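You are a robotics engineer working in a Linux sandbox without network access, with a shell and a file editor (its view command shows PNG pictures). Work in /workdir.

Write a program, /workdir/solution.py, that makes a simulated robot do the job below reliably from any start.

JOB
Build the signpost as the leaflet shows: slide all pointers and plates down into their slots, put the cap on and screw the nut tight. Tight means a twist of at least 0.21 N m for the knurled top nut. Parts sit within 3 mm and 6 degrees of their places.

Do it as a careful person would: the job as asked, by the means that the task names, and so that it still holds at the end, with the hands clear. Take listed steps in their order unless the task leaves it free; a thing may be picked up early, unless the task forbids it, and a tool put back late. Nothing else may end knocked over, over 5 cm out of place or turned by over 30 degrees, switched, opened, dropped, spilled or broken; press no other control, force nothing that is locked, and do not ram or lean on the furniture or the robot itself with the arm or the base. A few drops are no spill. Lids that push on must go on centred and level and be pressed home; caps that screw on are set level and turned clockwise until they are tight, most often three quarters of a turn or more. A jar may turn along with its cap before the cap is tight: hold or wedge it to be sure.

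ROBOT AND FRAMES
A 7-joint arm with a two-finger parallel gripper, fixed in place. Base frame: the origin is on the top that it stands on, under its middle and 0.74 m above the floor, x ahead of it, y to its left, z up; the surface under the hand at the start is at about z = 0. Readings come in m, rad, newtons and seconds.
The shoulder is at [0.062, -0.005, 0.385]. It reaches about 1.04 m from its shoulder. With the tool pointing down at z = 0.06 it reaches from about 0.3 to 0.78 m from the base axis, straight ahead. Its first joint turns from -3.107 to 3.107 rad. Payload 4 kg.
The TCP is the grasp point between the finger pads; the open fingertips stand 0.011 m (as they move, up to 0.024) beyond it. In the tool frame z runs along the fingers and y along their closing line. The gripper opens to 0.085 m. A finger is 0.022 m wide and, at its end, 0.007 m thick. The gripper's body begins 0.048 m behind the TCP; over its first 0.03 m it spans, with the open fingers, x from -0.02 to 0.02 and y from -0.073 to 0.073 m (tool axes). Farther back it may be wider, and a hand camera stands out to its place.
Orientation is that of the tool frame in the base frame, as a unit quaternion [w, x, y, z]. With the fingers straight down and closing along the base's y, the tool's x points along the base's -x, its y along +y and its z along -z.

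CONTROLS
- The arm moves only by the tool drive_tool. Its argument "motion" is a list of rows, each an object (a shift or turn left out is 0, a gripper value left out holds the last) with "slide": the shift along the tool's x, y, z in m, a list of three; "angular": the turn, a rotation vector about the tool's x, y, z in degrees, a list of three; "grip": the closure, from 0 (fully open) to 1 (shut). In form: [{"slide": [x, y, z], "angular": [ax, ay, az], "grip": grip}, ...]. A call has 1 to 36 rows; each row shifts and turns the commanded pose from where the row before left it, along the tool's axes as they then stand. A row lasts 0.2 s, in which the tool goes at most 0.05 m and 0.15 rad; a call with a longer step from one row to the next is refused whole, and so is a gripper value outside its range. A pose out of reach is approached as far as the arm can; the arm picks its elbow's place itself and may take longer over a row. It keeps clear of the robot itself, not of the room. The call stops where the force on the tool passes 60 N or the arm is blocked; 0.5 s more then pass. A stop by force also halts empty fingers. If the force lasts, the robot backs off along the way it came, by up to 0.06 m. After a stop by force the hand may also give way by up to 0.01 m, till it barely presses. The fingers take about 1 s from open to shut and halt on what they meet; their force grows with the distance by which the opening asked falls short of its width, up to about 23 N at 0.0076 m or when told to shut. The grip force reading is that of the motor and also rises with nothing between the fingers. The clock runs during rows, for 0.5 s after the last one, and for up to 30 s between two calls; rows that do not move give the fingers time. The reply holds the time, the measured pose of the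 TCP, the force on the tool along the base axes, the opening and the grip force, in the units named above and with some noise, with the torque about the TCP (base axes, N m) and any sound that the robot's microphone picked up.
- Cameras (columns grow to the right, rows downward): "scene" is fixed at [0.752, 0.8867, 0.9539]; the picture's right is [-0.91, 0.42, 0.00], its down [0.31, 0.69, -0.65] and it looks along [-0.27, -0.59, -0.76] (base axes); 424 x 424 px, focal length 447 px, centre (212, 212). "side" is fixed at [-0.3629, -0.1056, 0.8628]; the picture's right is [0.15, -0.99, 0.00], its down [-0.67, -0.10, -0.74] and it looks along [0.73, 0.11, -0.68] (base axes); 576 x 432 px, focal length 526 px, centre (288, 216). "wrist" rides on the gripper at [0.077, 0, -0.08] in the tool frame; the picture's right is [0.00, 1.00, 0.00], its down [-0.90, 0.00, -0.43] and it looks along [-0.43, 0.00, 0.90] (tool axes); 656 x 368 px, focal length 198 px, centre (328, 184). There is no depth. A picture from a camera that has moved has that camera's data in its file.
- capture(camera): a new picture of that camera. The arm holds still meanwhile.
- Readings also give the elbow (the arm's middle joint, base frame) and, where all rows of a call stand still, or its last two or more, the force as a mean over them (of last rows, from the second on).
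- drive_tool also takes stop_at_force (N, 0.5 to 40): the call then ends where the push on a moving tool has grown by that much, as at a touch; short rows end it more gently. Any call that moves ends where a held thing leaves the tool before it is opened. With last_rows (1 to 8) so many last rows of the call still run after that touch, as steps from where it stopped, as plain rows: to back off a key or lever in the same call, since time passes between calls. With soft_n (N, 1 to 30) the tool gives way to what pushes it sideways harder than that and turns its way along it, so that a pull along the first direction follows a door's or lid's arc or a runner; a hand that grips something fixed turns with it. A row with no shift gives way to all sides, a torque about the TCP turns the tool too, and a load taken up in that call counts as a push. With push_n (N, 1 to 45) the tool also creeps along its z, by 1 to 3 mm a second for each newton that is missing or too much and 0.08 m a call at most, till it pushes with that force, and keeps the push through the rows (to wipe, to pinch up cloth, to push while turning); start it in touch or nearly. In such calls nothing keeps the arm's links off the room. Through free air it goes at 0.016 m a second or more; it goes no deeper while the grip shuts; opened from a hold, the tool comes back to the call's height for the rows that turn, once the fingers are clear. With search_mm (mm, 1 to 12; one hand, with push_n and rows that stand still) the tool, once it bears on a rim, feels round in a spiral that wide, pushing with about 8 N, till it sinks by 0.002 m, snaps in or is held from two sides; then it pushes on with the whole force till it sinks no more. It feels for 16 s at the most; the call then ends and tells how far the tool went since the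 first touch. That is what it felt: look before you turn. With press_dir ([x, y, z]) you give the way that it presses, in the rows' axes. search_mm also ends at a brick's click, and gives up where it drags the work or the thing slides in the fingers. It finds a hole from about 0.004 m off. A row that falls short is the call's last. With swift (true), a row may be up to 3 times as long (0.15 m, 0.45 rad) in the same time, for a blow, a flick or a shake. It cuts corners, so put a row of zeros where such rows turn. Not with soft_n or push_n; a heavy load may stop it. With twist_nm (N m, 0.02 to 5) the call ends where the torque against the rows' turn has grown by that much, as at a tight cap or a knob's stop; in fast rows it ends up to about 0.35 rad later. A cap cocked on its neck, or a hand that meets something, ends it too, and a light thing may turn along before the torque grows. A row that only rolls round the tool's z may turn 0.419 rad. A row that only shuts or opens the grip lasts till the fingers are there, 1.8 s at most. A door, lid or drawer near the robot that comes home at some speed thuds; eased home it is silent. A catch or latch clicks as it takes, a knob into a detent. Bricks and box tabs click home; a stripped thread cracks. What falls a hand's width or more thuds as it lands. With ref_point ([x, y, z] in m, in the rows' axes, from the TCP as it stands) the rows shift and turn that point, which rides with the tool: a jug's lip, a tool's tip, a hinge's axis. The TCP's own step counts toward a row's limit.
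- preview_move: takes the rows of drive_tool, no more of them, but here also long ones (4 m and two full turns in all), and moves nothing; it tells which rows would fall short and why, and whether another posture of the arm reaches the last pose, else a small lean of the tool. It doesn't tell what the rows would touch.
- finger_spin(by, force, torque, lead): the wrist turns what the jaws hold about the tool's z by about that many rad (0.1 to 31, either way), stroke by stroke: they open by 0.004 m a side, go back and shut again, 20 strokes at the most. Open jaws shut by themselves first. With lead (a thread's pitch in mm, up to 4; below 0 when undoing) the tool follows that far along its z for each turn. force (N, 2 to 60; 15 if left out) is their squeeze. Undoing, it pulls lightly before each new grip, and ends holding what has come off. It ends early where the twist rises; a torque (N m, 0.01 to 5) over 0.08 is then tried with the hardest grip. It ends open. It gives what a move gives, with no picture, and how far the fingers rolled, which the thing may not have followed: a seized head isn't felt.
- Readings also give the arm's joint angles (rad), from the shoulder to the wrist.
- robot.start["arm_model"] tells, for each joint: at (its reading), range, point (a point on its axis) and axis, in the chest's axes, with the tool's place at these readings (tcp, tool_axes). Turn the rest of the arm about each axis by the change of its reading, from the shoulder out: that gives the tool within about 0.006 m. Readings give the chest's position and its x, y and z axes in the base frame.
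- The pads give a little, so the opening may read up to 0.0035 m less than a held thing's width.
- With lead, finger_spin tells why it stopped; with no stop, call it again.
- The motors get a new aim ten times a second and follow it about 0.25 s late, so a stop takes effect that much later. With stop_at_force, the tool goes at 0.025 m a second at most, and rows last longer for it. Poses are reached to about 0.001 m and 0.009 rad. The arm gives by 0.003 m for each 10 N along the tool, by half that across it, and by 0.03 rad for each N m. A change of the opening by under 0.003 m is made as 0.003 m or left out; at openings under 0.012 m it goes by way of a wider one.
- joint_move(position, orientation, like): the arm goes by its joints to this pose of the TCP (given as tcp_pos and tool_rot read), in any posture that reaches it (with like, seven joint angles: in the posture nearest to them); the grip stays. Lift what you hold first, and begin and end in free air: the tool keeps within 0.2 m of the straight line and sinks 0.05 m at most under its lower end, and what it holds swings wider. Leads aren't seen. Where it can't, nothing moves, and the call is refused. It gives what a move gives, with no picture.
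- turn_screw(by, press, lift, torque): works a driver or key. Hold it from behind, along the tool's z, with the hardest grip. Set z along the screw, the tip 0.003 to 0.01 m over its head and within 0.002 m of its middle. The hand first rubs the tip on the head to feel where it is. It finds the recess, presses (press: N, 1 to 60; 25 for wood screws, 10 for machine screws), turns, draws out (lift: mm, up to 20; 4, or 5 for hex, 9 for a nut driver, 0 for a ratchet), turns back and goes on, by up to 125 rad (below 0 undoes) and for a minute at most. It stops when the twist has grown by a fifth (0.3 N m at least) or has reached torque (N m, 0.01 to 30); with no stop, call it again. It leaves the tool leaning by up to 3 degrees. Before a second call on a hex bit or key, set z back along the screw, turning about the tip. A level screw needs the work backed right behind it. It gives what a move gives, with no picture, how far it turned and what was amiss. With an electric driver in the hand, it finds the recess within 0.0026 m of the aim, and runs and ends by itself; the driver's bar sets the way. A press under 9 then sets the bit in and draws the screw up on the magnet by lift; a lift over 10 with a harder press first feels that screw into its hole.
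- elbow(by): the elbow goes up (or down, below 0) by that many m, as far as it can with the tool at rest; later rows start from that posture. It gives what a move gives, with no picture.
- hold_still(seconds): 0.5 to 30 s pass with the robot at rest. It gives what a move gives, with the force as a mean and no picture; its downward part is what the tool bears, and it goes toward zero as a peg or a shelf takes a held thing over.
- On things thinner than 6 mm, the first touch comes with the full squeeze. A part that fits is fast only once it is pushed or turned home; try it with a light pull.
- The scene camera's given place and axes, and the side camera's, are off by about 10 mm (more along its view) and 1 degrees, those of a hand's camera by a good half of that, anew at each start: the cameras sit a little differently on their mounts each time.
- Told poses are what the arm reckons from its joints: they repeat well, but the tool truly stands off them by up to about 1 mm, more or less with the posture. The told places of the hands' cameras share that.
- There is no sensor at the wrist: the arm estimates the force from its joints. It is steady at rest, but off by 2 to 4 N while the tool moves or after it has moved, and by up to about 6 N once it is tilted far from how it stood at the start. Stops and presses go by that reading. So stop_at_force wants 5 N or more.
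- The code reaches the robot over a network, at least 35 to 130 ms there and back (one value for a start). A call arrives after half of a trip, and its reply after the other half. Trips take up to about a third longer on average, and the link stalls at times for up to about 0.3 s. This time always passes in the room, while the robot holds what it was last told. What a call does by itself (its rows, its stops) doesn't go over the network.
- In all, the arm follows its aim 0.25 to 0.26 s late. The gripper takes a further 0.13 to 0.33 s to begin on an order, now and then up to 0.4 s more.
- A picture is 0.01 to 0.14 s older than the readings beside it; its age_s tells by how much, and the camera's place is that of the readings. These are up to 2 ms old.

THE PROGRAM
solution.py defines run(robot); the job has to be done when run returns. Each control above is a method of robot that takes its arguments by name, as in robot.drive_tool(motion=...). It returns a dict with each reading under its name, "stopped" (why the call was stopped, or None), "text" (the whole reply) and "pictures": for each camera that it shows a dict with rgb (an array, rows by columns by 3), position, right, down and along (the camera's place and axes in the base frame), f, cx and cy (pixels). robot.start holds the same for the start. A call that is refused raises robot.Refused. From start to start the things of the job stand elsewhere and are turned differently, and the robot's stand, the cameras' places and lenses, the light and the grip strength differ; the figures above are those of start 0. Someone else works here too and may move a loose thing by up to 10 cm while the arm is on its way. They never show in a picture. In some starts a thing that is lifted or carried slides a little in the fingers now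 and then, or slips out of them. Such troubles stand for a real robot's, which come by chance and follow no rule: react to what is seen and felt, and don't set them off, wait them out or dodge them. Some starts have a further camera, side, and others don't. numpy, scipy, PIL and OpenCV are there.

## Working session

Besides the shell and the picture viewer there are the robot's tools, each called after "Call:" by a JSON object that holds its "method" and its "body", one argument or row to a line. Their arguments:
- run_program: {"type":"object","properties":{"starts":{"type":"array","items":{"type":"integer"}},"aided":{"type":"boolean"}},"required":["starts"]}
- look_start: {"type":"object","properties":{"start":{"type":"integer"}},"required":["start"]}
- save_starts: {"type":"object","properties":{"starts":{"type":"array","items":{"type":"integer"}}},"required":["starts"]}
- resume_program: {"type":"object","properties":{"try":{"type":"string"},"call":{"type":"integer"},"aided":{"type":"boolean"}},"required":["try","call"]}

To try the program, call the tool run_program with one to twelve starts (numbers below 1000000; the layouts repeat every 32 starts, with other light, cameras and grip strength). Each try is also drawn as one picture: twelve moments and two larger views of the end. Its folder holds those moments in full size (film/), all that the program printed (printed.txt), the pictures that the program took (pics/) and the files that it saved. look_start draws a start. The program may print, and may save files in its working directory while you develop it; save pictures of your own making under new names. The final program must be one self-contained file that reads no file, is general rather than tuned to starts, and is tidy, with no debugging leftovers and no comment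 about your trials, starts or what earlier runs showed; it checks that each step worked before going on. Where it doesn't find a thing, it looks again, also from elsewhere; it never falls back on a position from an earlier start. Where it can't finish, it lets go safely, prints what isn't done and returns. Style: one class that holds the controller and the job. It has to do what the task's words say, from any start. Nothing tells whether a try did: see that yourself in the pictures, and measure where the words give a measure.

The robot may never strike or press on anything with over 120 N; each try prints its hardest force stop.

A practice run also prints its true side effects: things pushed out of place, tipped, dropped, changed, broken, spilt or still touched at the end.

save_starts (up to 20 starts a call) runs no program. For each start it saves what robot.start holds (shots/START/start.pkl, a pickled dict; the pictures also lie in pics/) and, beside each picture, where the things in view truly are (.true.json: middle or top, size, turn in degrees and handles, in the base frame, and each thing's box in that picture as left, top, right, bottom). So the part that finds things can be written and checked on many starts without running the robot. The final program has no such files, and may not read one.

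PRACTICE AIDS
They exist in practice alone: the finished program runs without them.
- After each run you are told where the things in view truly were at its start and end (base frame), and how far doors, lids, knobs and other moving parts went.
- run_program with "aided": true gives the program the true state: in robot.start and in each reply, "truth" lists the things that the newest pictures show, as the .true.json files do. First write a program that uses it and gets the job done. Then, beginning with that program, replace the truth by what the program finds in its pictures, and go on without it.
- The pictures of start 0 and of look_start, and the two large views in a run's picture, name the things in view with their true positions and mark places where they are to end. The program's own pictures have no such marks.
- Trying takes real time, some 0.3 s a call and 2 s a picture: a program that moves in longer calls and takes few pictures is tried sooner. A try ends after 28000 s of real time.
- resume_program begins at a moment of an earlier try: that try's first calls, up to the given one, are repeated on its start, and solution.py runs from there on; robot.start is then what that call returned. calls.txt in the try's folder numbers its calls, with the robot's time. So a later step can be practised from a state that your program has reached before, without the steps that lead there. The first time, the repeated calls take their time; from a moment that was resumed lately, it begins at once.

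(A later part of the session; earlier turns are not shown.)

View /workdir/v.png

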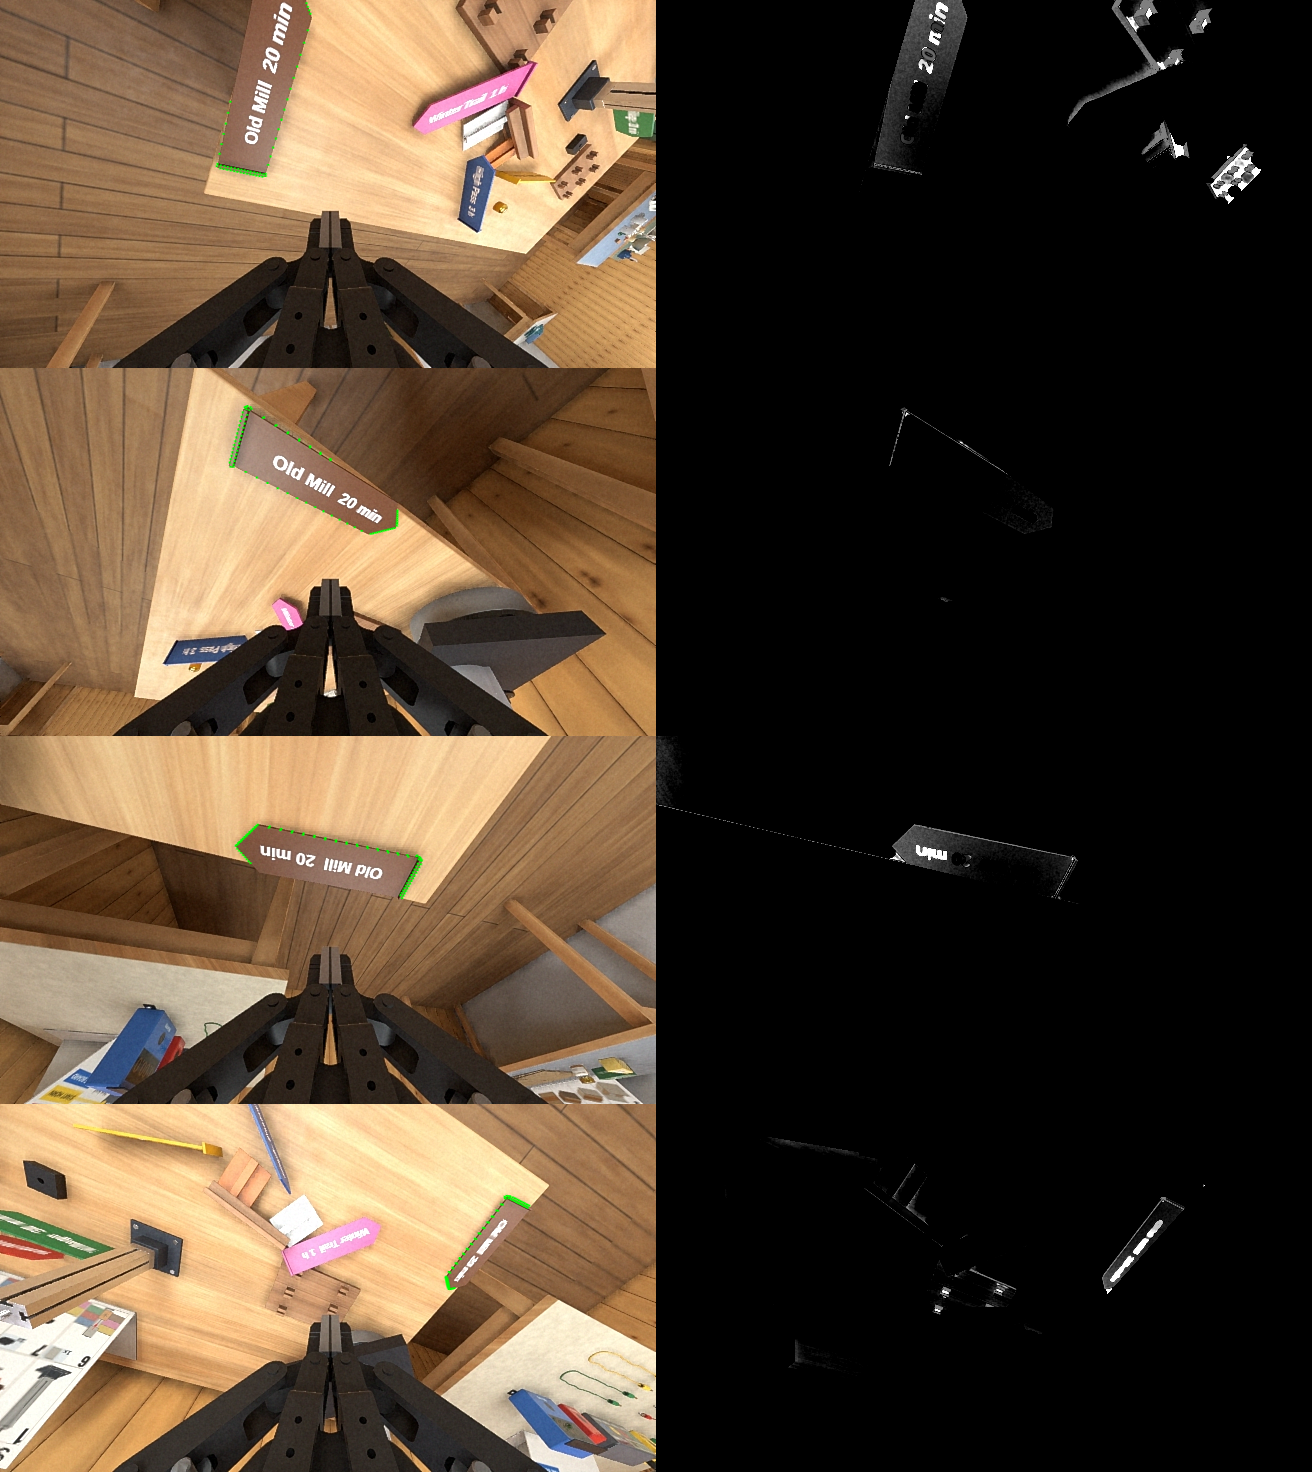

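```bash
cd /workdir && cp tmp/final_034.py solution.py && wc -l src/*.py && cat mk.sh && cat src/e_ctrl.py
```

```text
   141 src/a_geom.py
   280 src/b_things.py
   524 src/c_vision.py
   129 src/d_arm.py
   257 src/e_ctrl.py
   258 src/f_look.py
   470 src/g_job.py
  2059 total
#!/bin/sh
cd /workdir; cat src/*.py dev/debug.py dev/trace.py "$@" > solution.py; python -m py_compile solution.py


# ---------------------------------------------------------------- the controller and the job

BACK = 0.05                     # the hand's straight way to a part and away from it
LIFT = 0.045                    # a part's straight way up from the table
HOVER = 0.03                    # and down to the post
ENGAGED = 0.04                  # a T that is this deep in its slot slides on by itself
STRAIGHT_WRIST = 0.2            # rad; with its wrist straighter than this, a pose does not fix the arm's posture
LEVERS = np.array([3, 3, 2, 2, 1.2, 1.2, 0.6])      # about how far each joint moves the hand, in proportion
DOUBTFUL = 0.25                 # a likeness that is worth a closer look
REGRASP = 4                     # what setting a part down to grasp it anew counts among the costs

Setback = RuntimeError          # a step did not work: the job looks again and takes another go at it


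class SignpostBuilder:
    """The controller and the job."""

    def __init__(self, robot):
        self.robot = robot
        self.arm = arm_model(robot.start)
        self.chance = np.random.default_rng(0)
        self.read(robot.start)
        self.aim = self.tool                    # the commanded pose
        self.mount = None                       # the hand camera's pose in the tool frame
        self.post = None
        self.room = [TABLE]                     # what never moves, as boxes
        self.things = {}                        # where the other things were last seen
        self.done = []
        self.on_post = None                     # the part that went to the post and is yet to be checked there
        self.held = None                        # the part in the hand, and its hold
        self.hold = None
        self.grasped = None                     # its pose in the tool frame at the grasp, and as last measured
        self.in_hand = None

    # ------------------------------------------------------------ moving

    def read(self, reply):
        w, x, y, z = reply['tool_rot']
        self.tool = frame(Rotation.from_quat([x, y, z, w]).as_matrix().T, reply['tcp_pos'])
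        self.angles = np.array(reply['joint angles'])
        self.opening = reply['width']
        self.reply = reply
        return reply

    def drive(self, poses, step=0.02, **options):
        """Go straight from pose to pose. Tells why the arm stopped short, or None."""
        rows, at = [], self.aim
        for goal in poses:
            change = step_of(inverse(at) @ goal)
            count = int(np.ceil(max(np.linalg.norm(change[:3]) / step, np.linalg.norm(change[3:]) / 0.1, 1)))
            rows += [at @ nudge(change * (k + 1) / count) for k in range(count)]
            at = goal
        for first in range(0, len(rows), 36):
            part = rows[first:first + 36]
            steps = [step_of(inverse(a) @ b) for a, b in zip([self.aim] + part, part)]
            motion = [{'slide': s[:3].tolist(), 'angular': np.degrees(s[3:]).tolist()} for s in steps]
            stopped = self.read(self.robot.drive_tool(motion=motion, **options))['stopped']
            if stopped or np.abs(step_of(inverse(part[-1]) @ self.tool) / [1, 1, 1, 8, 8, 8]).max() > 0.006:
                self.aim = self.tool
                return stopped or 'it fell short'
            self.aim = part[-1]
        return None

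    def move(self, *poses, **options):
        """Drive through free air."""
        stopped = self.drive(poses, **options)
        if stopped:
            raise Setback(f'the arm stopped: {stopped}')

    def set_fingers(self, opening):
        self.read(self.robot.drive_tool(motion=[{'grip': float(np.clip(1 - opening / 0.085, 0, 1))}]))

    def obstacles(self, without=(), things=None):
        boxes = list(self.room)
        if self.post is not None and 'leaflet' not in self.things:
            boxes.append(box(self.post, (-650, 100, 0), (650, 440, 275)))
        for name, pose in (self.things if things is None else things).items():
            if name != self.held and name not in without:
                fall = pose[2, 3] - seat_of(name)[2, 3] if name == self.on_post else 0      # it may yet slide down
                boxes += [box(shift(z=-down) @ pose, *bounds) for bounds in BULK[kind_of(name)]
                          for down in np.linspace(0, fall, int(abs(fall) / 0.02 + 1.9))]
        return boxes

    def own_balls(self):
        """The hand and its load as balls in the tool frame."""
        balls = hand_balls(self.opening)
        return np.vstack([balls, carried(self.in_hand[None], BALLS[kind_of(self.held)])[0]]) if self.held else balls

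    def arm_gap(self, angles, boxes, balls):
        """The least gap of the arm's links to the boxes, and of the hand's balls to the arm itself."""
        tool, points, _ = forward(self.arm, angles)
        links, hand = arm_balls(points), carried(tool, balls[::3])
        own = np.linalg.norm(hand[:, :, None, :3] - links[:, None, :9, :3], axis=3)
        own = (own - hand[:, :, None, 3] - links[:, None, :9, 3]).min((1, 2))
        return np.min([gaps(links[:, :10], boxes + ROBOT_STAND), gaps(links[:, 10:], boxes + ROBOT_STAND),
                       gaps(links[:, 6:], [ROBOT_COLUMN]), own], 0)

    @staticmethod
    def hand_gap(poses, boxes, balls):
        return gaps(carried(poses, balls), boxes + ROBOT_STAND + [ROBOT_COLUMN])

    def room_at(self, poses):
        """The gap that the arm, the hand and its load would keep to everything at these poses close by."""
        boxes, balls = self.obstacles(), self.own_balls()
        angles, miss = settle(self.arm, poses, np.tile(self.angles, (len(poses), 1)))
        gap = np.minimum(self.hand_gap(poses, boxes, balls), self.arm_gap(angles, boxes, balls))
        return np.where((miss < 1e-3) & np.isfinite(strain(self.arm, angles)), gap, -1)

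    def posture_costs(self, chains):
        """For chains of tool poses that are driven in one posture: all postures' joint angles, and their costs."""
        angles, costs = [], []
        for swivel in (0, 0.35, -0.35, 0.7, -0.7):
            chain = postures(self.arm, chains.reshape(-1, 4, 4), swivel).reshape(*chains.shape[:2], 7)
            jump = np.abs(np.diff(chain, axis=1, prepend=chain[:, :1])).max((1, 2))
            angles.append(chain)
            costs.append(np.where(jump < 1.2, strain(self.arm, chain).max(1), np.inf)
                         + abs(swivel) + 2 * (chain[..., 5].min(1) < STRAIGHT_WRIST))
        return np.stack(angles, 1), np.stack(costs, 1)

    def reach_costs(self, chains, costs):
        """The costs of the chains with that of their best posture, not yet minding what the arm may meet."""
        costs = np.array(costs, float)
        open_ = np.isfinite(costs)
        if open_.any():
            costs[open_] += self.posture_costs(chains[open_])[1].min(1)
        return costs

    def choose(self, chains, costs, boxes, balls, travel_cost=0.1):
        """The cheapest chain of tool poses that the arm can follow: its index and first joint angles, or None."""
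        indices = np.flatnonzero(np.isfinite(costs))
        if not len(indices):
            return None
        angles, extra = self.posture_costs(chains[indices])
        total = extra + np.asarray(costs)[indices, None] + travel_cost * np.abs(angles[:, :, 0] - self.angles).max(2)
        order = np.argsort(total, axis=None)[:min(np.isfinite(total).sum(), 1200)]
        for first in range(0, len(order), 40):
            index, posture = np.unravel_index(order[first:first + 40], total.shape)
            exact, miss = settle(self.arm, np.vstack(chains[indices[index]]), np.vstack(angles[index, posture]))
            fine = (miss < 5e-4) & np.isfinite(strain(self.arm, exact)) & (self.arm_gap(exact, boxes, balls) > 0.008)
            for k in np.flatnonzero(fine.reshape(len(index), -1).all(1)):
                return indices[index[k]], exact[k * chains.shape[1]]
        return None

    def route(self, goal, detour):
        """Joint angles to pass, from where the arm is to the goal, that keep it and its load clear of everything.
        detour rules out the plain ways."""
        boxes, balls = self.obstacles(), self.own_balls()
        ends = np.array([self.angles, goal])

        def gaps_at(angles):
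            tool = forward(self.arm, angles)[0]
            return tool[:, :3, 3], np.c_[self.hand_gap(tool, boxes, balls), self.arm_gap(angles, boxes, balls)]
        end_places, end_gaps = gaps_at(ends)

        def free(a, b):
            count = int(np.abs((b - a) * LEVERS).sum() / 0.08) + 2
            places, found = gaps_at(np.linspace(a, b, count))
            away = np.linalg.norm(places[:, None] - end_places, axis=2, keepdims=True)
            return (found >= np.minimum((end_gaps - 0.003 + 0.1 * away).min(1), 0.025)).all()

        def raised(angles, height):
            pose = forward(self.arm, angles)[0][0]
            outward = np.linalg.norm(pose[:2, 3]) - np.clip(np.linalg.norm(pose[:2, 3]), 0.4, 0.55)
            pose[:3, 3] += height * (UP - 1.5 * outward * unit(pose[:3, 3] * [1, 1, 0]))
            return np.clip(settle(self.arm, pose, angles, 5)[0][0], *(self.arm.limits + [0.05, -0.05]).T)

        if not detour and free(*ends):
            return [goal]
        first, last = ([end] + [r for r in (raised(end, h) for h in (0.06, 0.12, 0.2, 0.3))
                                if r[5] > STRAIGHT_WRIST and free(end, r)] for end in ends)
        for _, i, j in sorted((i + j, i, j) for i in range(len(first)) for j in range(len(last)))[1:]:
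            if not detour and free(first[i], last[j]):
                return [first[i]][:i] + [last[j]][:j] + [goal]
        return self.explore(first, last, free)

    def explore(self, first, last, free):
        """Grow random trees of postures from both ends of a way until they meet. Each begins with an end and the
        postures that are free from it. Gives the corners of the way, at least two, or None."""
        trees = [[[end]] + [[end, angles] for angles in near] for end, *near in (first, last)]

        def nearest(tree, angles):
            return min(tree, key=lambda way: np.linalg.norm((way[-1] - angles) * LEVERS))
        for side in [0, 1] * 400:
            tree = trees[1 - side if self.chance.random() < 0.2 else side]
            target = self.chance.normal(tree[self.chance.integers(len(tree))][-1], self.chance.uniform(0.1, 0.9))
            way = nearest(trees[side], target)
            steps = (way[-1] + share * (target - way[-1]) for share in (1, 0.4, 0.15))
            angles = next((step for step in steps if np.isfinite(strain(self.arm, step)) and step[5] > STRAIGHT_WRIST
                           and free(way[-1], step)), None)
            if angles is None:
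                continue
            trees[side].append(way + [angles])
            other = nearest(trees[1 - side], angles)
            if free(angles, other[-1]):
                way = (way + [angles] + other[::-1])[::1 - 2 * side]
                for k in range(len(way) - 2, 0, -1):
                    if len(way) > 3 and free(way[k - 1], way[k + 1]):
                        del way[k]
                return way[1:]
        return None

    def swing(self, pose, angles):
        """Take the arm by its joints to the pose, in this posture. Tells whether the robot took the order."""
        x, y, z, w = Rotation.from_matrix(pose[:3, :3]).as_quat().tolist()
        try:
            reply = self.robot.joint_move(position=pose[:3, 3].tolist(), orientation=[w, x, y, z], like=angles.tolist())
        except self.robot.Refused:
            return False
        self.read(reply)
        self.aim = self.tool if reply['stopped'] else pose
        if reply['stopped']:
            raise Setback(f'the arm stopped: {reply["stopped"]}')
        return True

    def travel(self, pose, corners):
        """Bring the tool to the pose, by way of these joint angles. Tells whether it got there."""
        for corner in corners:
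            count = int(np.abs((corner - self.angles) * [1, 1, 1, 1, 0.7, 0.7, 0.4]).max() / 0.9) + 1
            for angles in np.linspace(self.angles, corner, count + 1)[1:-1]:
                if abs(angles[5]) > STRAIGHT_WRIST:
                    self.swing(forward(self.arm, angles)[0][0], angles)
            if not self.swing(pose if corner is corners[-1] else forward(self.arm, corner)[0][0], corner):
                return False
        return True

    def get_clear(self):
        """Draw the hand up or back until it is in free air."""
        for _ in range(6):
            ways = np.array([self.aim, shift(z=0.025) @ self.aim, self.aim @ shift(z=-0.025)])
            gap = self.hand_gap(ways, self.obstacles(), self.own_balls())
            if gap[0] > 0.001:
                return
            self.drive([ways[1 + gap[1:].argmax()]], step=0.01, stop_at_force=10)

    def go_to_best(self, chains, costs, travel_cost=0.1):
        """Travel to the start of the cheapest of these chains that the arm can get to and follow. Gives its index."""
        costs = np.array(costs, float)
        self.get_clear()
        for _ in range(8):
            choice = self.choose(chains, costs, self.obstacles(), self.own_balls(), travel_cost)
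            if choice is None:
                break
            index, goal = choice
            for detour in (False, True):
                corners = self.route(goal, detour)
                if corners is None:
                    break
                if self.travel(chains[index, 0], corners):
                    return index
            costs[index] = np.inf
        raise Setback('no clear way for the arm')

    def go_to_free(self, poses, costs):
        clear = self.hand_gap(poses, self.obstacles(), self.own_balls()) > 0.025
        return self.go_to_best(poses[:, None], np.where(clear, costs, np.inf), 0.3)
```

```bash
cd /workdir && cat src/a_geom.py src/b_things.py src/d_arm.py
```

```text
"""Build the signpost of the leaflet: six pointers, two plates, the cap and the nut.

The hand's camera finds the post and the parts by their colours and edges. Each part is measured from close by,
grasped, measured again between the fingers, felt into its place and then checked there. A part that lies badly is
set down and grasped anew, and one that is in the way is moved first. After a setback the step starts over.
"""
from collections import namedtuple
from contextlib import suppress
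from itertools import product
from types import SimpleNamespace

import cv2
import numpy as np
from scipy.spatial import ConvexHull
from scipy.spatial.transform import Rotation

# ---------------------------------------------------------------- poses (4 x 4 matrices)

UP = np.array([0.0, 0.0, 1.0])


def shift(x=0.0, y=0.0, z=0.0):
    pose = np.eye(4)
    pose[:3, 3] = x, y, z
    return pose


def spin(vector):
    """The turn by a rotation vector (rad)."""
    pose = np.eye(4)
    pose[:3, :3] = cv2.Rodrigues(np.asarray(vector, float))[0]
    return pose


def turn(axis, degrees):
    return spin(np.radians(degrees) * np.eye(3)['xyz'.index(axis)])


def nudge(step):
    """The pose of a small step: three shifts, then a rotation vector."""
    return shift(*step[:3]) @ spin(step[3:6])


def nudges(steps):
    poses = np.tile(np.eye(4), (len(steps), 1, 1))
    poses[:, :3, 3], poses[:, :3, :3] = steps[:, :3], Rotation.from_rotvec(steps[:, 3:]).as_matrix()
    return poses


def step_of(pose):
    return np.r_[pose[:3, 3], Rotation.from_matrix(pose[:3, :3]).as_rotvec()]


def inverse(pose):
    return np.linalg.inv(pose)


def apply(pose, points):
    return np.asarray(points, float) @ pose[:3, :3].T + pose[:3, 3]


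def apply_each(poses, points):
    return points @ poses[:, :3, :3].transpose(0, 2, 1) + poses[:, None, :3, 3]


def unit(vectors):
    return vectors / np.maximum(np.linalg.norm(vectors, axis=-1, keepdims=True), 1e-12)


def frame(axes, place):
    """The pose with these three (rounded) axes at this place."""
    u, _, vt = np.linalg.svd(np.array(axes, float).T)
    pose = shift(*place)
    pose[:3, :3] = u @ vt
    return pose


def heading(pose):
    """Where the pose's x axis points, in degrees about the vertical."""
    return np.degrees(np.arctan2(pose[1, 0], pose[0, 0]))


# ---------------------------------------------------------------- shapes (unions of convex pieces)

def prism(outline, axis, low, high):
    """An outline drawn out along an axis (0, 1, 2); all in mm. Gives its corners and edges in m."""
    rings = [np.insert(np.array(outline, float), axis, level, axis=1) / 1000 for level in (low, high)]
    edges = [(a, b) for ring in rings for a, b in zip(ring, np.roll(ring, -1, axis=0))]
    return np.vstack(rings), edges + list(zip(*rings))


def block(x0, x1, y0, y1, z0, z1):
    return prism([(x0, y0), (x1, y0), (x1, y1), (x0, y1)], 2, z0, z1)


def circle(radius, sides):
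    angles = np.arange(sides) * 2 * np.pi / sides
    return radius * np.c_[np.cos(angles), np.sin(angles)]


def lathe(profile, sides=16):
    """A convex body turned about z, from (radius, z) pairs in mm."""
    return np.vstack([np.insert(circle(radius, sides), 2, z, axis=1) for radius, z in profile]) / 1000, []


def edge_points(edges, spacing, most):
    """Points along edges, with the edges' directions."""
    points, along = [np.empty((0, 3))], [np.empty((0, 3))]
    for a, b in edges:
        count = int(np.clip(np.linalg.norm(b - a) / spacing, 1, most))
        points.append(a + np.outer((np.arange(count) + 1) / (count + 1), b - a))
        along.append(np.tile(unit(b - a), (count, 1)))
    return np.vstack(points), np.vstack(along)


def lattice(xs, ys, zs):
    return np.array([(x, y, z) for x in xs for y in ys for z in zs]) / 1000


def solid(*pieces, core=None, edges=None, spacing=0.003, most=14):
    """A shape: the corners and faces of its pieces, points on those edges that can show, and points inside."""
    hulls = [np.unique(ConvexHull(corners).equations.round(7), axis=0) for corners, _ in pieces]
    size = max(map(len, hulls))
    faces = np.array([np.vstack([h, np.tile(h[0], (size - len(h), 1))]) for h in hulls])
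    points, along = edge_points(edges or [e for _, own in pieces for e in own], spacing, most)
    if edges is None:
        free = ((points @ faces[..., :3].transpose(0, 2, 1) + faces[:, None, :, 3]).max(2) < 1e-5).sum(0) < 2
        points, along = points[free], along[free]
    return SimpleNamespace(corners=[c for c, _ in pieces], faces=faces, points=points, along=along, core=core)


def blocked(shape, pose, eye, points, reach):
    """Which sight lines from the eye to the points meet the shape, within that share of their length."""
    local = inverse(pose)
    eye = apply(local, eye)
    rate = (apply(local, points) - eye) @ shape.faces[..., :3].transpose(0, 2, 1)
    height = (shape.faces[..., :3] @ eye + shape.faces[..., 3])[:, None, :]
    at = -height / np.where(np.abs(rate) < 1e-12, 1e-12, rate)
    enter = np.where(rate <= -1e-12, at, 0).max(2)
    leave = np.where(rate > -1e-12, at, np.inf).min(2)
    return ((enter < leave) & (enter < reach)).any(0)


# ---------------------------------------------------------------- the things (sizes in mm)
# Post: z up from the table, x to its right, y to its back. Pointer and plate: the origin is the
# middle of the T's back, x leads away from the post, z is up. Cap and nut: z up from the underside.

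POST_TOP = 0.227
STUD_TOP = 0.247
SLOT_AT = 0.0116                # from the post's axis to the back of a T that sits in the middle of its slot
SLOT_FLOOR = 0.050
SLOT_TURN = {'right': 0, 'left': 180, 'front': -90}


def post_shape():
    slotted = [(19, -19), (19, -2.55), (15.9, -2.55), (15.9, -7.5), (11.05, -7.5), (11.05, 7.5),
               (15.9, 7.5), (15.9, 2.55), (19, 2.55), (19, 19)]
    lines = [(slotted, degrees, POST_TOP) for degrees in SLOT_TURN.values()]
    lines += [([(19, -19), (19, 19)], 90, POST_TOP)]
    lines += [([(48, -48), (48, 48)], degrees, 0.004) for degrees in (0, 90, 180, 270)]
    edges = []
    for line, degrees, level in lines:
        corners = apply(turn('z', degrees), [(x / 1000, y / 1000, level) for x, y in line])
        edges += list(zip(corners, corners[1:]))
    return solid(block(-19, 19, -19, 19, 0, POST_TOP * 1000), block(-26, 26, -26, 26, 0, 35),
                 lathe([(4.5, POST_TOP * 1000), (4.5, STUD_TOP * 1000)], 8), edges=edges, spacing=0.002)


POST = post_shape()
POINTER_PIECES = (block(0, 3.7, -6.85, 6.85, -27.5, 27.5),
                  prism([(3.7, -27.5), (180, -27.5), (205, 0), (180, 27.5), (3.7, 27.5)], 1, -2, 2))
POINTER = solid(*POINTER_PIECES, core=np.vstack([lattice(range(6, 176, 13), [0], (-22, -14, 14, 22)),
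                                                 lattice(range(6, 200, 9), [0], [0])]))
PLATE_PIECES = (block(0, 3.7, -6.85, 6.85, -41.2, 41.2), block(3.7, 8, -2, 2, -41.2, 41.2),
                block(8, 11, -32, 32, -41.2, 41.2))
PLATE = solid(*PLATE_PIECES, core=lattice([9.5], (-28, -20, 0, 20, 28), (-16, -3, 10, 23, 33, 39)))
FINE = {'pointer': solid(*POINTER_PIECES, core=np.vstack([POINTER.core, lattice([2], (-5, 5), range(-24, 25, 6))]),
                         spacing=0.001, most=30),
        'plate': solid(*PLATE_PIECES, core=PLATE.core, spacing=0.001, most=20)}
CAP = solid(block(-22.5, 22.5, -22.5, 22.5, 0, 16), core=lattice((-18, -8, 8, 18), (-18, -8, 8, 18), (3, 13)),
            spacing=0.0015)
CAP_MARKS = solid(block(-22.5, 22.5, -22.5, 22.5, 10, 16),      # its recess and its hole, which tell its sides apart
                  *[block(x - 1.5, x + 1.5, -22.5, 22.5, 0, 10) for x in (-21, 21)],
                  *[block(-22.5, 22.5, y - 1.5, y + 1.5, 0, 10) for y in (-21, 21)], spacing=0.0015,
                  edges=block(-19.45, 19.45, -19.45, 19.45, 0, 9.95)[1][:8] + prism(circle(5, 24), 2, 9.95, 16)[1][:48])
NUT = solid(lathe([(14.55, 0), (14.55, 18), (13.5, 20), (10.6, 22), (3, 25)], 32),
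            core=lattice((-9, 0, 9), (-9, 0, 9), (8, 18)))
RACK = solid(block(-95, 95, -72, 72, 0, 12),
             *[block(x - 8, x + 8, y + side - 3.5, y + side + 3.5, 12, 28)
               for x in (-55, 55) for y in (-54, 0, 54) for side in (-6.3, 6.3)],
             core=lattice(range(-87, 88, 29), range(-65, 66, 26), [12]), spacing=0.008)
STAND = solid(block(-78, 78, -28, 28, 0, 10), block(-78, 78, -15, -7, 10, 26), block(-78, 78, 7, 15, 10, 26),
              core=lattice(range(-72, 73, 18), (-23, -11, 11, 23), [10]))
LEAFLET = solid(prism([(-96, 0), (96, 0), (40, 265)], 0, -210, 210),
                core=np.vstack([lattice(range(-195, 196, 39), [z / 2 - 94], [z]) for z in (8, 70, 130, 200, 250)]))


def rest(middle, pose, give, headings=(0, 180)):
    """A way to lie on the table: the pose with the thing's middle over the origin, how much that may vary
    (up in mm, then about the table's x and y in degrees), and the headings to try it in."""
    return SimpleNamespace(pose=pose @ shift(*-np.array(middle) / 1000), middle=np.array(middle) / 1000,
                           sigma=np.r_[give[0] / 1000, np.radians(give[1:])], headings=headings)


# Per kind: its shape, its length and width from above (m), the heights where it shows, and its ways to lie.
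Kind = namedtuple('Kind', 'shape size levels rests')
STANDING = [rest((0, 0, 0), np.eye(4), (0.1, 0.1, 0.1))]
KINDS = {
    'pointer': Kind(POINTER, (0.2, 0.025), (0.012, 0.03, 0.048),
                    [rest((102, 0, 0), shift(z=0.033), (7, 1.5, 4)),
                     rest((102, 0, 0), shift(z=0.01) @ turn('x', 90), (7, 10, 5))]),
    'plate': Kind(PLATE, (0.06, 0.02), (0.01, 0.04, 0.06, 0.08),
                  [rest((5.5, 0, 0), shift(z=0.049) @ turn('z', 90), (4, 2, 1)),
                   rest((5.5, 0, 0), shift(z=0.008) @ turn('y', -90), (4, 8, 8), range(0, 180, 30))]),
    'cap': Kind(CAP, (0.04, 0.04), (0.008, 0.016),
                [rest((0, 0, 8), shift(z=0.009), (3, 2, 2), (0, 30, 60)),
                 rest((0, 0, 8), shift(z=0.023) @ turn('x', 90), (3, 2, 2), range(0, 180, 30))]),
    'nut': Kind(NUT, (0.025, 0.025), (0.012,),
                [rest((0, 0, 12), shift(z=0.013), (3, 0.1, 0.1), [0]),
                 rest((0, 0, 12), shift(z=0.015) @ turn('x', 90), (3, 0.1, 0.1), range(0, 360, 45)),
                 rest((0, 0, 12), shift(z=0.013) @ turn('x', 180), (3, 0.1, 0.1), [0])]),
    'rack': Kind(RACK, (0.19, 0.144), (0.012,), STANDING),
    'stand': Kind(STAND, (0.156, 0.056), (0.01, 0.02), STANDING),
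    'leaflet': Kind(LEAFLET, (0.42, 0.17), (0.06, 0.12), STANDING)}
# Poses, from a part's own, in which it looks much the same: a pointer's two ends, a plate's two sides.
ALIKE = {'pointer': [shift(0.102 + x) @ turn('z', end) @ shift(-0.102)
                     for end in (0, 180) for x in (-0.024, -0.012, 0, 0.012, 0.024)],
         'plate': [np.eye(4)] + [shift(x) @ turn('z', 180) @ shift(-x) for x in (0.0055, 0.0095)]}
COLOUR_OF = {'snowflake plate': 'orange', 'house name plate': 'white', 'post cap': 'black', 'knurled top nut': 'yellow',
             'leaflet': 'white', 'first rack': 'walnut', 'second rack': 'walnut', 'plate stand': 'walnut'}
BENCH = np.array([0.65, 0.44])  # half the table's size; the post stands in its middle
ROBOT = solid(block(-105, 120, -145, 225, 60, 103), block(-85, -15, 145, 215, 0, 900), block(5, 115, -55, 55, 0, 440),
              lathe([(110, 0), (110, 60)]))
POST_FOOT = solid(block(-50, 50, -50, 50, 0, 8))
BENCH_TOP = solid(block(-650, 650, -440, 440, -1, 0))


def kind_of(name):
    return name.split()[-1]


def shape_of(name):
    return KINDS[kind_of(name)].shape


def rest_of(name):
    """The thing's usual way to lie."""
    return KINDS[kind_of(name)].rests[0]


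def colour_of(name):
    return COLOUR_OF.get(name, name.split()[0])


def turned_over(name, pose):
    middle = rest_of(name).middle
    return pose @ shift(*middle) @ turn('x', 180) @ shift(*-middle)


def middle_of(name, pose):
    return apply(pose, rest_of(name).middle)


# ---------------------------------------------------------------- the hand (tool frame)

def fingertip(opening):
    """How far the fingertips stand beyond the TCP."""
    return 0.024 - 0.057 + np.sqrt(0.057 ** 2 - (opening / 2 - 0.006) ** 2)


def hand_balls(opening):
    """The hand as balls (x, y, z, radius); the first PAD_BALLS of them are the finger pads."""
    gap, tip, share = opening / 2, fingertip(opening), opening / 0.085
    pads = [(x, gap + r, tip - back, r) for x in (-0.008, 0, 0.008)
            for back, r in ((0.0035, 0.0035), (0.011, 0.006), (0.02, 0.006), (0.03, 0.006))]
    root, knee = np.array([gap + 0.008, tip - 0.044]), np.array([gap + 0.023, tip - 0.049])
    outer, inner = np.array([0.054 + 0.008 * share, -0.065 - 0.023 * share]), np.array([0.013, -0.078])
    links = [(x, *(a + (b - a) * s), 0.009) for a, b in ((knee, outer), (root, inner))
             for s in np.linspace(0, 1, 5) for x in (-0.009, 0.009)]
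    side = np.array(pads + links + [(0, 0.02, -0.069, 0.021), (0, 0.024, -0.087, 0.02), (0.058, 0.028, -0.149, 0.022)])
    both = np.stack([side, side * [1, -1, 1, 1]], 1).reshape(-1, 4)
    return np.vstack([both, [(0, 0, -0.068, 0.021), (0, 0, -0.115, 0.041), (0, 0, -0.15, 0.042),
                             (-0.04, 0, -0.097, 0.02), (0.078, 0, -0.097, 0.02), (0.052, 0, -0.111, 0.011),
                             (0.058, 0, -0.149, 0.022)]])


PAD_BALLS = 24


def finger_outlines(opening):
    """Convex point sets that cover the fingers and the palm, as the hand's camera sees them."""
    gap, tip = opening / 2, fingertip(opening)
    pad = [(x, y, z) for x in (-0.012, 0.012) for y in (gap - 0.001, gap + 0.014) for z in (tip + 0.001, tip - 0.04)]
    links = [(x, y, z) for x in (-0.02, 0.02) for y, z in ((gap - 0.001, tip - 0.039), (gap + 0.033, tip - 0.04),
                                                         (0.075, -0.08), (0, -0.08))]
    palm = [(x, y, z) for x in (-0.022, 0.022) for y in (0, 0.03) for z in (-0.046, -0.08)]
    return [np.array(part) * [1, side, 1] for part in (pad, links, palm) for side in (1, -1)]


def ball_grid(xs, ys, zs, radius):
    return np.insert(lattice(xs, ys, zs), 3, radius / 1000, axis=1)


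# Boxes (mm) that hold each kind of thing, and balls that stand for it while it is carried.
BULK = {'post': [((-19, -19, 0), (19, 19, 227)), ((-4, -4, 227), (4, 4, 247)), ((-48, -48, 0), (48, 48, 12)),
                 ((-27, -27, 0), (27, 27, 36))],
        'pointer': [((0, -7, -27.5), (4, 7, 27.5)), ((4, -2, -27.5), (190, 2, 27.5)), ((190, -2, -15), (205, 2, 15))],
        'plate': [((0, -7, -41.2), (8, 7, 41.2)), ((8, -32, -41.2), (11, 32, 41.2))],
        'cap': [((-22.5, -22.5, 0), (22.5, 22.5, 16))],
        'nut': [((-14, -14, 0), (14, 14, 25))],
        'rack': [((-95, -72, 0), (95, 72, 12))] + [((x - 9, y - 10, 12), (x + 9, y + 10, 28))
                                                   for x in (-55, 55) for y in (-54, 0, 54)],
        'stand': [((-78, -28, 0), (78, 28, 10)), ((-78, -15, 10), (78, 15, 26))],
        'leaflet': [((-220, z / 2 - 106, z), (220, 100, z + 68)) for z in (0, 68, 136, 204)]}
BALLS = {'pointer': np.vstack([ball_grid(range(4, 181, 16), [0], (-23.5, 0, 23.5), 4), ball_grid([201], [0], [0], 4)]),
         'plate': ball_grid([7], range(-28, 29, 14), (-37, -12, 12, 37), 4),
         'cap': ball_grid((-15, 0, 15), (-15, 0, 15), [8], 8),
         'nut': ball_grid([0], [0], [13], 13)}


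# ---------------------------------------------------------------- the leaflet's steps

WORDS = {'green pointer': 'Village  30 min', 'brown pointer': 'Old Mill  20 min', 'red pointer': 'North Ridge  2 h',
         'pink pointer': 'Winter Trail  1 h', 'blue pointer': 'High Pass  3 h', 'yellow pointer': 'Lake Valley  45 min'}

STEPS = {'green pointer': ('right', 0), 'brown pointer': ('left', 0), 'red pointer': ('right', 1),
         'pink pointer': ('left', 1), 'blue pointer': ('right', 2), 'yellow pointer': ('left', 2),
         'snowflake plate': ('front', 0), 'house name plate': ('front', 1), 'post cap': None, 'knurled top nut': None}
SURVEY_ORDER = ['leaflet', 'green pointer', 'red pointer', 'pink pointer', 'blue pointer', 'yellow pointer',
                'snowflake plate', 'house name plate', 'plate stand', 'brown pointer', 'post cap', 'knurled top nut',
                'first rack', 'second rack']
UNDERSIDE = {'pointer': -0.0275, 'plate': -0.0412, 'cap': 0, 'nut': 0}
PRESS_AT = {'pointer': lattice((24, 34, 45, 60), [0], [27.5]), 'plate': lattice((9.5, 14), (-28, 28), [41.2]),
            'cap': lattice((-18, 18), (-18, 18), [16])}
CAP_SEAT = 0.217
NUT_SEAT = 0.233
NUT_START = 0.2405              # the nut's underside where its thread first takes
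PITCH = 0.00125
TWIST = 0.26                    # N m, with a margin over the 0.21 that count as tight


def seat_of(name):
    """Where a part belongs, in the post's frame."""
    kind = kind_of(name)
    if STEPS[name] is None:
        return shift(z=CAP_SEAT if kind == 'cap' else NUT_SEAT)
    side, level = STEPS[name]
    return turn('z', SLOT_TURN[side]) @ shift(SLOT_AT, 0, SLOT_FLOOR - (2 * level + 1) * UNDERSIDE[kind])


def rise_of(name):
    """How far above its seat a part first meets the post."""
    top = {'cap': STUD_TOP - 0.010, 'nut': STUD_TOP}.get(kind_of(name), POST_TOP)
    return top - seat_of(name)[2, 3] - UNDERSIDE[kind_of(name)]


# ---------------------------------------------------------------- ways to hold the parts

def holds_of(kind):
    """Per hold: the tool's pose in the part's frame, the width held, the opening beforehand, a cost, how far the
    hand may stay higher for the table's sake, how the shutting fingers tip the part, and whether it suits the post."""
    rows = []

    def add(pose, width, gape, cost, spare=0.0, tip=0, fits=False):
        tipped = shift(z=UNDERSIDE[kind]) @ turn('x', tip) @ shift(z=-UNDERSIDE[kind])
        for flip in (0, 180):
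            rows.append((pose @ turn('z', flip), width / 1000, gape / 1000, cost, spare / 1000, tipped,
                         fits and (flip == 0 or kind in ('cap', 'nut'))))

    def at(x, z, lean):
        return shift(x / 1000, 0, z / 1000) @ turn('y', 180 + lean)

    def low_corner(width, lean):
        return 1000 * fingertip(width / 1000) * np.cos(np.radians(lean)) + 11 * abs(np.sin(np.radians(lean)))

    if kind == 'pointer':                       # by its faces, by the T's sides or by its long edges
        for x, lean in product((32, 42, 55, 72, 90, 125, 160), range(-70, 71, 10)):
            for z in (19, 25):
                add(at(x, z, lean), 4, 26, abs(lean) / 200 + (z - 19) / 15 + max(0, x - 100) / 200, fits=x <= 90)
            if x in (42, 90, 160) and lean > 20:
                add(turn('x', 180) @ at(x, 19, lean), 4, 26, 1)
            for tip in (-36, -26, -14, 14, 26, 36) if x in (32, 90, 160) else ():
                add(at(x, 25, lean), 4, min(20 + 1.8 * abs(tip), 85), 3 + abs(tip) / 10 + (lean / 30) ** 2, tip=tip)
        for lean, deep in product(np.arange(-80, -29, 10), (6, 13)):
            add(at(2, 16, lean) @ shift(z=-deep / 1000), 13.7, 34, 2.5 + deep / 20)
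        for side, x, lean, under in product((90, -90), range(35, 176, 20), range(-45, 46, 15), (4, 8)):
            add(turn('x', side) @ at(x, low_corner(55, lean) - under, lean), 55, 70,
                1 + abs(x - 95) / 60 + abs(lean) / 45 - under / 15, spare=under - 1.5)
    elif kind == 'plate':                       # standing by its sides; lying by its sides or by the T's
        for lean, x, z in product(range(-90, 91, 10), (9.5, 15), (26, 33)):
            add(at(x, z, lean), 64, 76, abs(lean) / 200 + (x - 9.5) / 20 + (z - 26) / 20, fits=-30 < lean < 80)
        for lean, z in product((40, 50, 60, 75, 90), (0, 20)):
            add(at(1.5 + low_corner(64, 90 - lean), z, lean), 64, 76, 1, spare=3, fits=lean < 70 and z > 0)
            add(at(7 - low_corner(14, 90 - lean), z, -lean), 14, 36, 1, spare=1)
            add(turn('x', 180) @ at(1.5 + low_corner(64, 90 - lean), z, lean), 64, 76, 1, spare=3)
    else:                                       # from above, whichever way up; steep leans for the far parts
        width, height, sides = (45, 0.016, (0, 90)) if kind == 'cap' else (30, 0.025, range(0, 180, 15))
        slants = [(lean, 3) for lean in range(-30, 31, 15)] + list(product(range(40, 66, 5), (3, 8)))
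        for side, (lean, up) in product(sides, slants + [(-lean, up) for lean, up in slants[5:]]):
            x = (7 if kind == 'cap' else 20 - (up - 3)) * np.sin(np.radians(lean))
            pose, cost = turn('z', side) @ at(x, low_corner(width, lean) + up, lean), abs(lean) / 45 + (up - 3) / 10
            add(pose, width, width + 17, cost, fits=up == 3 and (kind == 'cap' or lean == 0))
            if side % 90 == 0:
                add(shift(z=height) @ turn('x', 180) @ shift(z=0.002 * (kind == 'nut')) @ pose, width, width + 17, cost)
    return Holds(*map(np.array, zip(*rows)))


Holds = namedtuple('Holds', 'grip width gape cost spare tipped fits')
HOLDS = {kind: holds_of(kind) for kind in UNDERSIDE}

# What may become of a held part: it stays as it was grasped, it slides, or it pivots too. Each case has the spread of
# its step in the tool frame, and says how much better the pictures must match it to be believed.
SLIPS = [(np.array([x, 0.0005, z, 0.005, pivot, 0.005]), doubt)
         for x, z, pivot, doubt in ((0.001, 0.001, 0.014, 0), (0.004, 0.015, 0.02, 0.04), (0.005, 0.012, 0.2, 0.08))]

# How a part can be set down on its own, and what that costs.
STANCES = {'pointer': [(shift(-0.1, 0, 0.0275), 0), (turn('y', -90), 2.5)]
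           + [(shift(-0.1, 0, 0.007) @ turn('x', side), 6) for side in (90, -90)],
           'plate': [(shift(z=0.0412) @ turn('y', 1.5), 0), (turn('y', -90), 6)],
           **{kind: [(np.eye(4), 0)] + [(shift(z=half) @ turn(axis, side), 6) for axis in 'xy' for side in (90, -90)]
              for kind, half in (('cap', 0.0225), ('nut', 0.015))}}


# ---------------------------------------------------------------- the arm

def arm_model(start):
    """The joints' axes at the start's readings, in the base frame, and what the closed-form solver needs."""
    told = start['arm_model']
    chest = frame(start['chest axes'], start['chest position'])
    axes = unit(np.array(told['axis']) @ chest[:3, :3].T)
    arm = SimpleNamespace(at=np.array(told['at']), limits=np.array(told['range']), points=apply(chest, told['point']),
                          axes=axes, cross=np.array([np.cross(np.eye(3), a) for a in axes]),
                          tool=chest @ frame(told['tool_axes'], told['tcp']))
    tool, joints, _ = forward(arm, np.zeros(7))
    arm.shoulder = np.r_[joints[0, 0, :2], joints[0, 1, 2]]
    arm.upper, arm.fore, arm.hand = np.diff(np.r_[joints[0, [1, 3, 5], 2], tool[0, 2, 3]])
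    arm.upright = tool[0, :3, :3]
    return arm


def forward(arm, angles):
    """For rows of joint angles: the tool's poses, and the joints' points and axes."""
    change = np.atleast_2d(angles) - arm.at
    moved = np.tile(np.eye(4), (len(change), 1, 1))
    points, axes = np.empty((2, len(change), 7, 3))
    for j, (point, cross) in enumerate(zip(arm.points, arm.cross)):
        points[:, j] = moved[:, :3, :3] @ point + moved[:, :3, 3]
        axes[:, j] = moved[:, :3, :3] @ arm.axes[j]
        angle = change[:, j, None, None]
        moved[:, :3, :3] = moved[:, :3, :3] @ (np.eye(3) + np.sin(angle) * cross + (1 - np.cos(angle)) * cross @ cross)
        moved[:, :3, 3] = points[:, j] - moved[:, :3, :3] @ point
    return moved @ arm.tool, points, axes


def settle(arm, poses, angles, steps=8):
    """The joint angles near the given ones that reach the poses, and by how far they miss."""
    angles = np.atleast_2d(angles).copy()
    for _ in range(steps):
        tool, points, axes = forward(arm, angles)
        twist = Rotation.from_matrix(poses[..., :3, :3] @ tool[:, :3, :3].transpose(0, 2, 1)).as_rotvec()
        error = np.c_[poses[..., :3, 3] - tool[:, :3, 3], 0.3 * twist]
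        rates = np.concatenate([np.cross(axes, tool[:, None, :3, 3] - points), 0.3 * axes], 2)
        pull = np.linalg.solve(rates.transpose(0, 2, 1) @ rates + 1e-4 * np.eye(6), error[..., None])
        angles += np.clip((rates @ pull)[..., 0], -0.3, 0.3)
    return angles, np.linalg.norm(error, axis=1)


def postures(arm, poses, swivel):
    """Closed-form joint angles with the elbow swung out of the vertical by swivel, leaving out the small
    offsets of the links. The wrist always bends the same way. Rows out of reach have a straight elbow."""
    reach = poses[:, :3, 3] - arm.hand * poses[:, :3, 2] - arm.shoulder
    length = np.linalg.norm(reach, axis=1)
    way = unit(reach)
    above = unit(UP - way * way[:, 2:])
    lift = np.arccos(np.clip((arm.upper ** 2 + length ** 2 - arm.fore ** 2) / (2 * arm.upper * length), -1, 1))
    aside = np.cos(swivel) * above + np.sin(swivel) * np.cross(way, above)
    upper = np.cos(lift)[:, None] * way + np.sin(lift)[:, None] * aside
    ahead = np.where((upper[:, :2] * way[:, :2]).sum(1) < 0, -1, 1)
    first, second = np.arctan2(ahead * upper[:, 1], ahead * upper[:, 0]), ahead * np.arccos(upper[:, 2].clip(-1, 1))
    fore = Rotation.from_euler('ZY', np.c_[first, second]).inv().apply(unit(reach - arm.upper * upper))
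    third, fourth = -np.arctan2(fore[:, 1], fore[:, 0]), np.arccos(fore[:, 2].clip(-1, 1))
    elbow = Rotation.from_euler('ZY', np.c_[first, second]) * Rotation.from_euler('ZY', np.c_[-third, fourth])
    wrist = elbow.inv().as_matrix() @ poses[:, :3, :3] @ arm.upright.T
    return np.c_[first, second, third, fourth, -np.arctan2(wrist[:, 1, 2], wrist[:, 0, 2]),
                 np.arccos(wrist[:, 2, 2].clip(-1, 1)), -np.arctan2(wrist[:, 2, 1], -wrist[:, 2, 0])]


def strain(arm, angles):
    """How awkward postures are: 0 well inside the joints' ranges, infinite outside them."""
    room = np.minimum(angles - arm.limits[:, 0] - [0, 0, 0, 0.17, 0, 0, 0], arm.limits[:, 1] - angles)
    return np.where(room.min(-1) > 0.03, (np.maximum(0, 1 - room / 0.4) ** 2).sum(-1), np.inf)


def box(pose, low, high):
    """An obstacle: the box from low to high (mm) in the frame of the pose."""
    low, high = np.array(low) / 1000, np.array(high) / 1000
    return SimpleNamespace(local=inverse(pose @ shift(*(low + high) / 2)), half=(high - low) / 2)


def gaps(balls, boxes):
    """For rows of balls: each row's least gap to any of the boxes, up to FAR."""
    def distance(points, obstacle):
        out = np.abs(apply(obstacle.local, points)) - obstacle.half
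        return np.sqrt((np.maximum(out, 0) ** 2).sum(-1)) + np.minimum(out.max(-1), 0)
    middle = balls[..., :3].mean(1)
    size = (np.linalg.norm(balls[..., :3] - middle[:, None], axis=2) + balls[..., 3]).max(1)
    least = np.full(len(balls), FAR)
    for obstacle in boxes:
        near = distance(middle, obstacle) - size < least
        if near.any():
            least[near] = np.minimum(least[near], (distance(balls[near, :, :3], obstacle) - balls[near, :, 3]).min(1))
    return least


def carried(poses, balls):
    """Balls of the tool frame, placed at each of the poses."""
    centres = apply_each(poses, balls[:, :3])
    return np.concatenate([centres, np.broadcast_to(balls[:, 3:], (*centres.shape[:2], 1))], 2)


def arm_balls(points):
    """The arm as balls, from its joints' points; the first six are the upper arm and the elbow."""
    links = [(1, 3, s, 0.058) for s in (0.2, 0.36, 0.52, 0.68, 0.84)] + [(3, 5, 0, 0.072)]
    links += [(3, 5, s, 0.052) for s in (0.2, 0.4, 0.6, 0.8)] + [(5, 6, 0, 0.057)]
    links += [(5, 6, s, 0.045) for s in (0.25, 0.5, 0.75)]
    a, b, share, radius = np.array(links).T
    centres = points[:, a.astype(int)] * (1 - share[:, None]) + points[:, b.astype(int)] * share[:, None]
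    return np.concatenate([centres, np.broadcast_to(radius[:, None], (*centres.shape[:2], 1))], 2)


FAR = 0.08
ROBOT_STAND = [box(np.eye(4), (-105, -145, 0), (120, 225, 103)), box(np.eye(4), (-85, 145, 0), (-15, 215, 1500))]
ROBOT_COLUMN = box(np.eye(4), (5, -55, 0), (115, 55, 440))
TABLE = box(np.eye(4), (-3000, -3000, -1000), (3000, 3000, 0))


def stance_costs(kind):
    """For each stance and hold: what it costs to set the part down so from that hold."""
    holds, costs = HOLDS[kind], []
    for stance, cost in STANCES[kind]:
        gap = np.zeros(len(holds.gape))
        for gape in np.unique(holds.gape):
            rows = holds.gape == gape
            gap[rows] = gaps(carried(stance @ holds.grip[rows], hand_balls(gape)), [TABLE])
        slant = np.arccos(-(stance @ holds.grip)[:, 2, 2].clip(-1, 1))
        costs.append(np.where((gap > 0.001) & (slant < 1.65), cost + 0.3 * slant, np.inf))
    return np.array(costs)


SETTING_DOWN = {kind: stance_costs(kind) for kind in STANCES}
```

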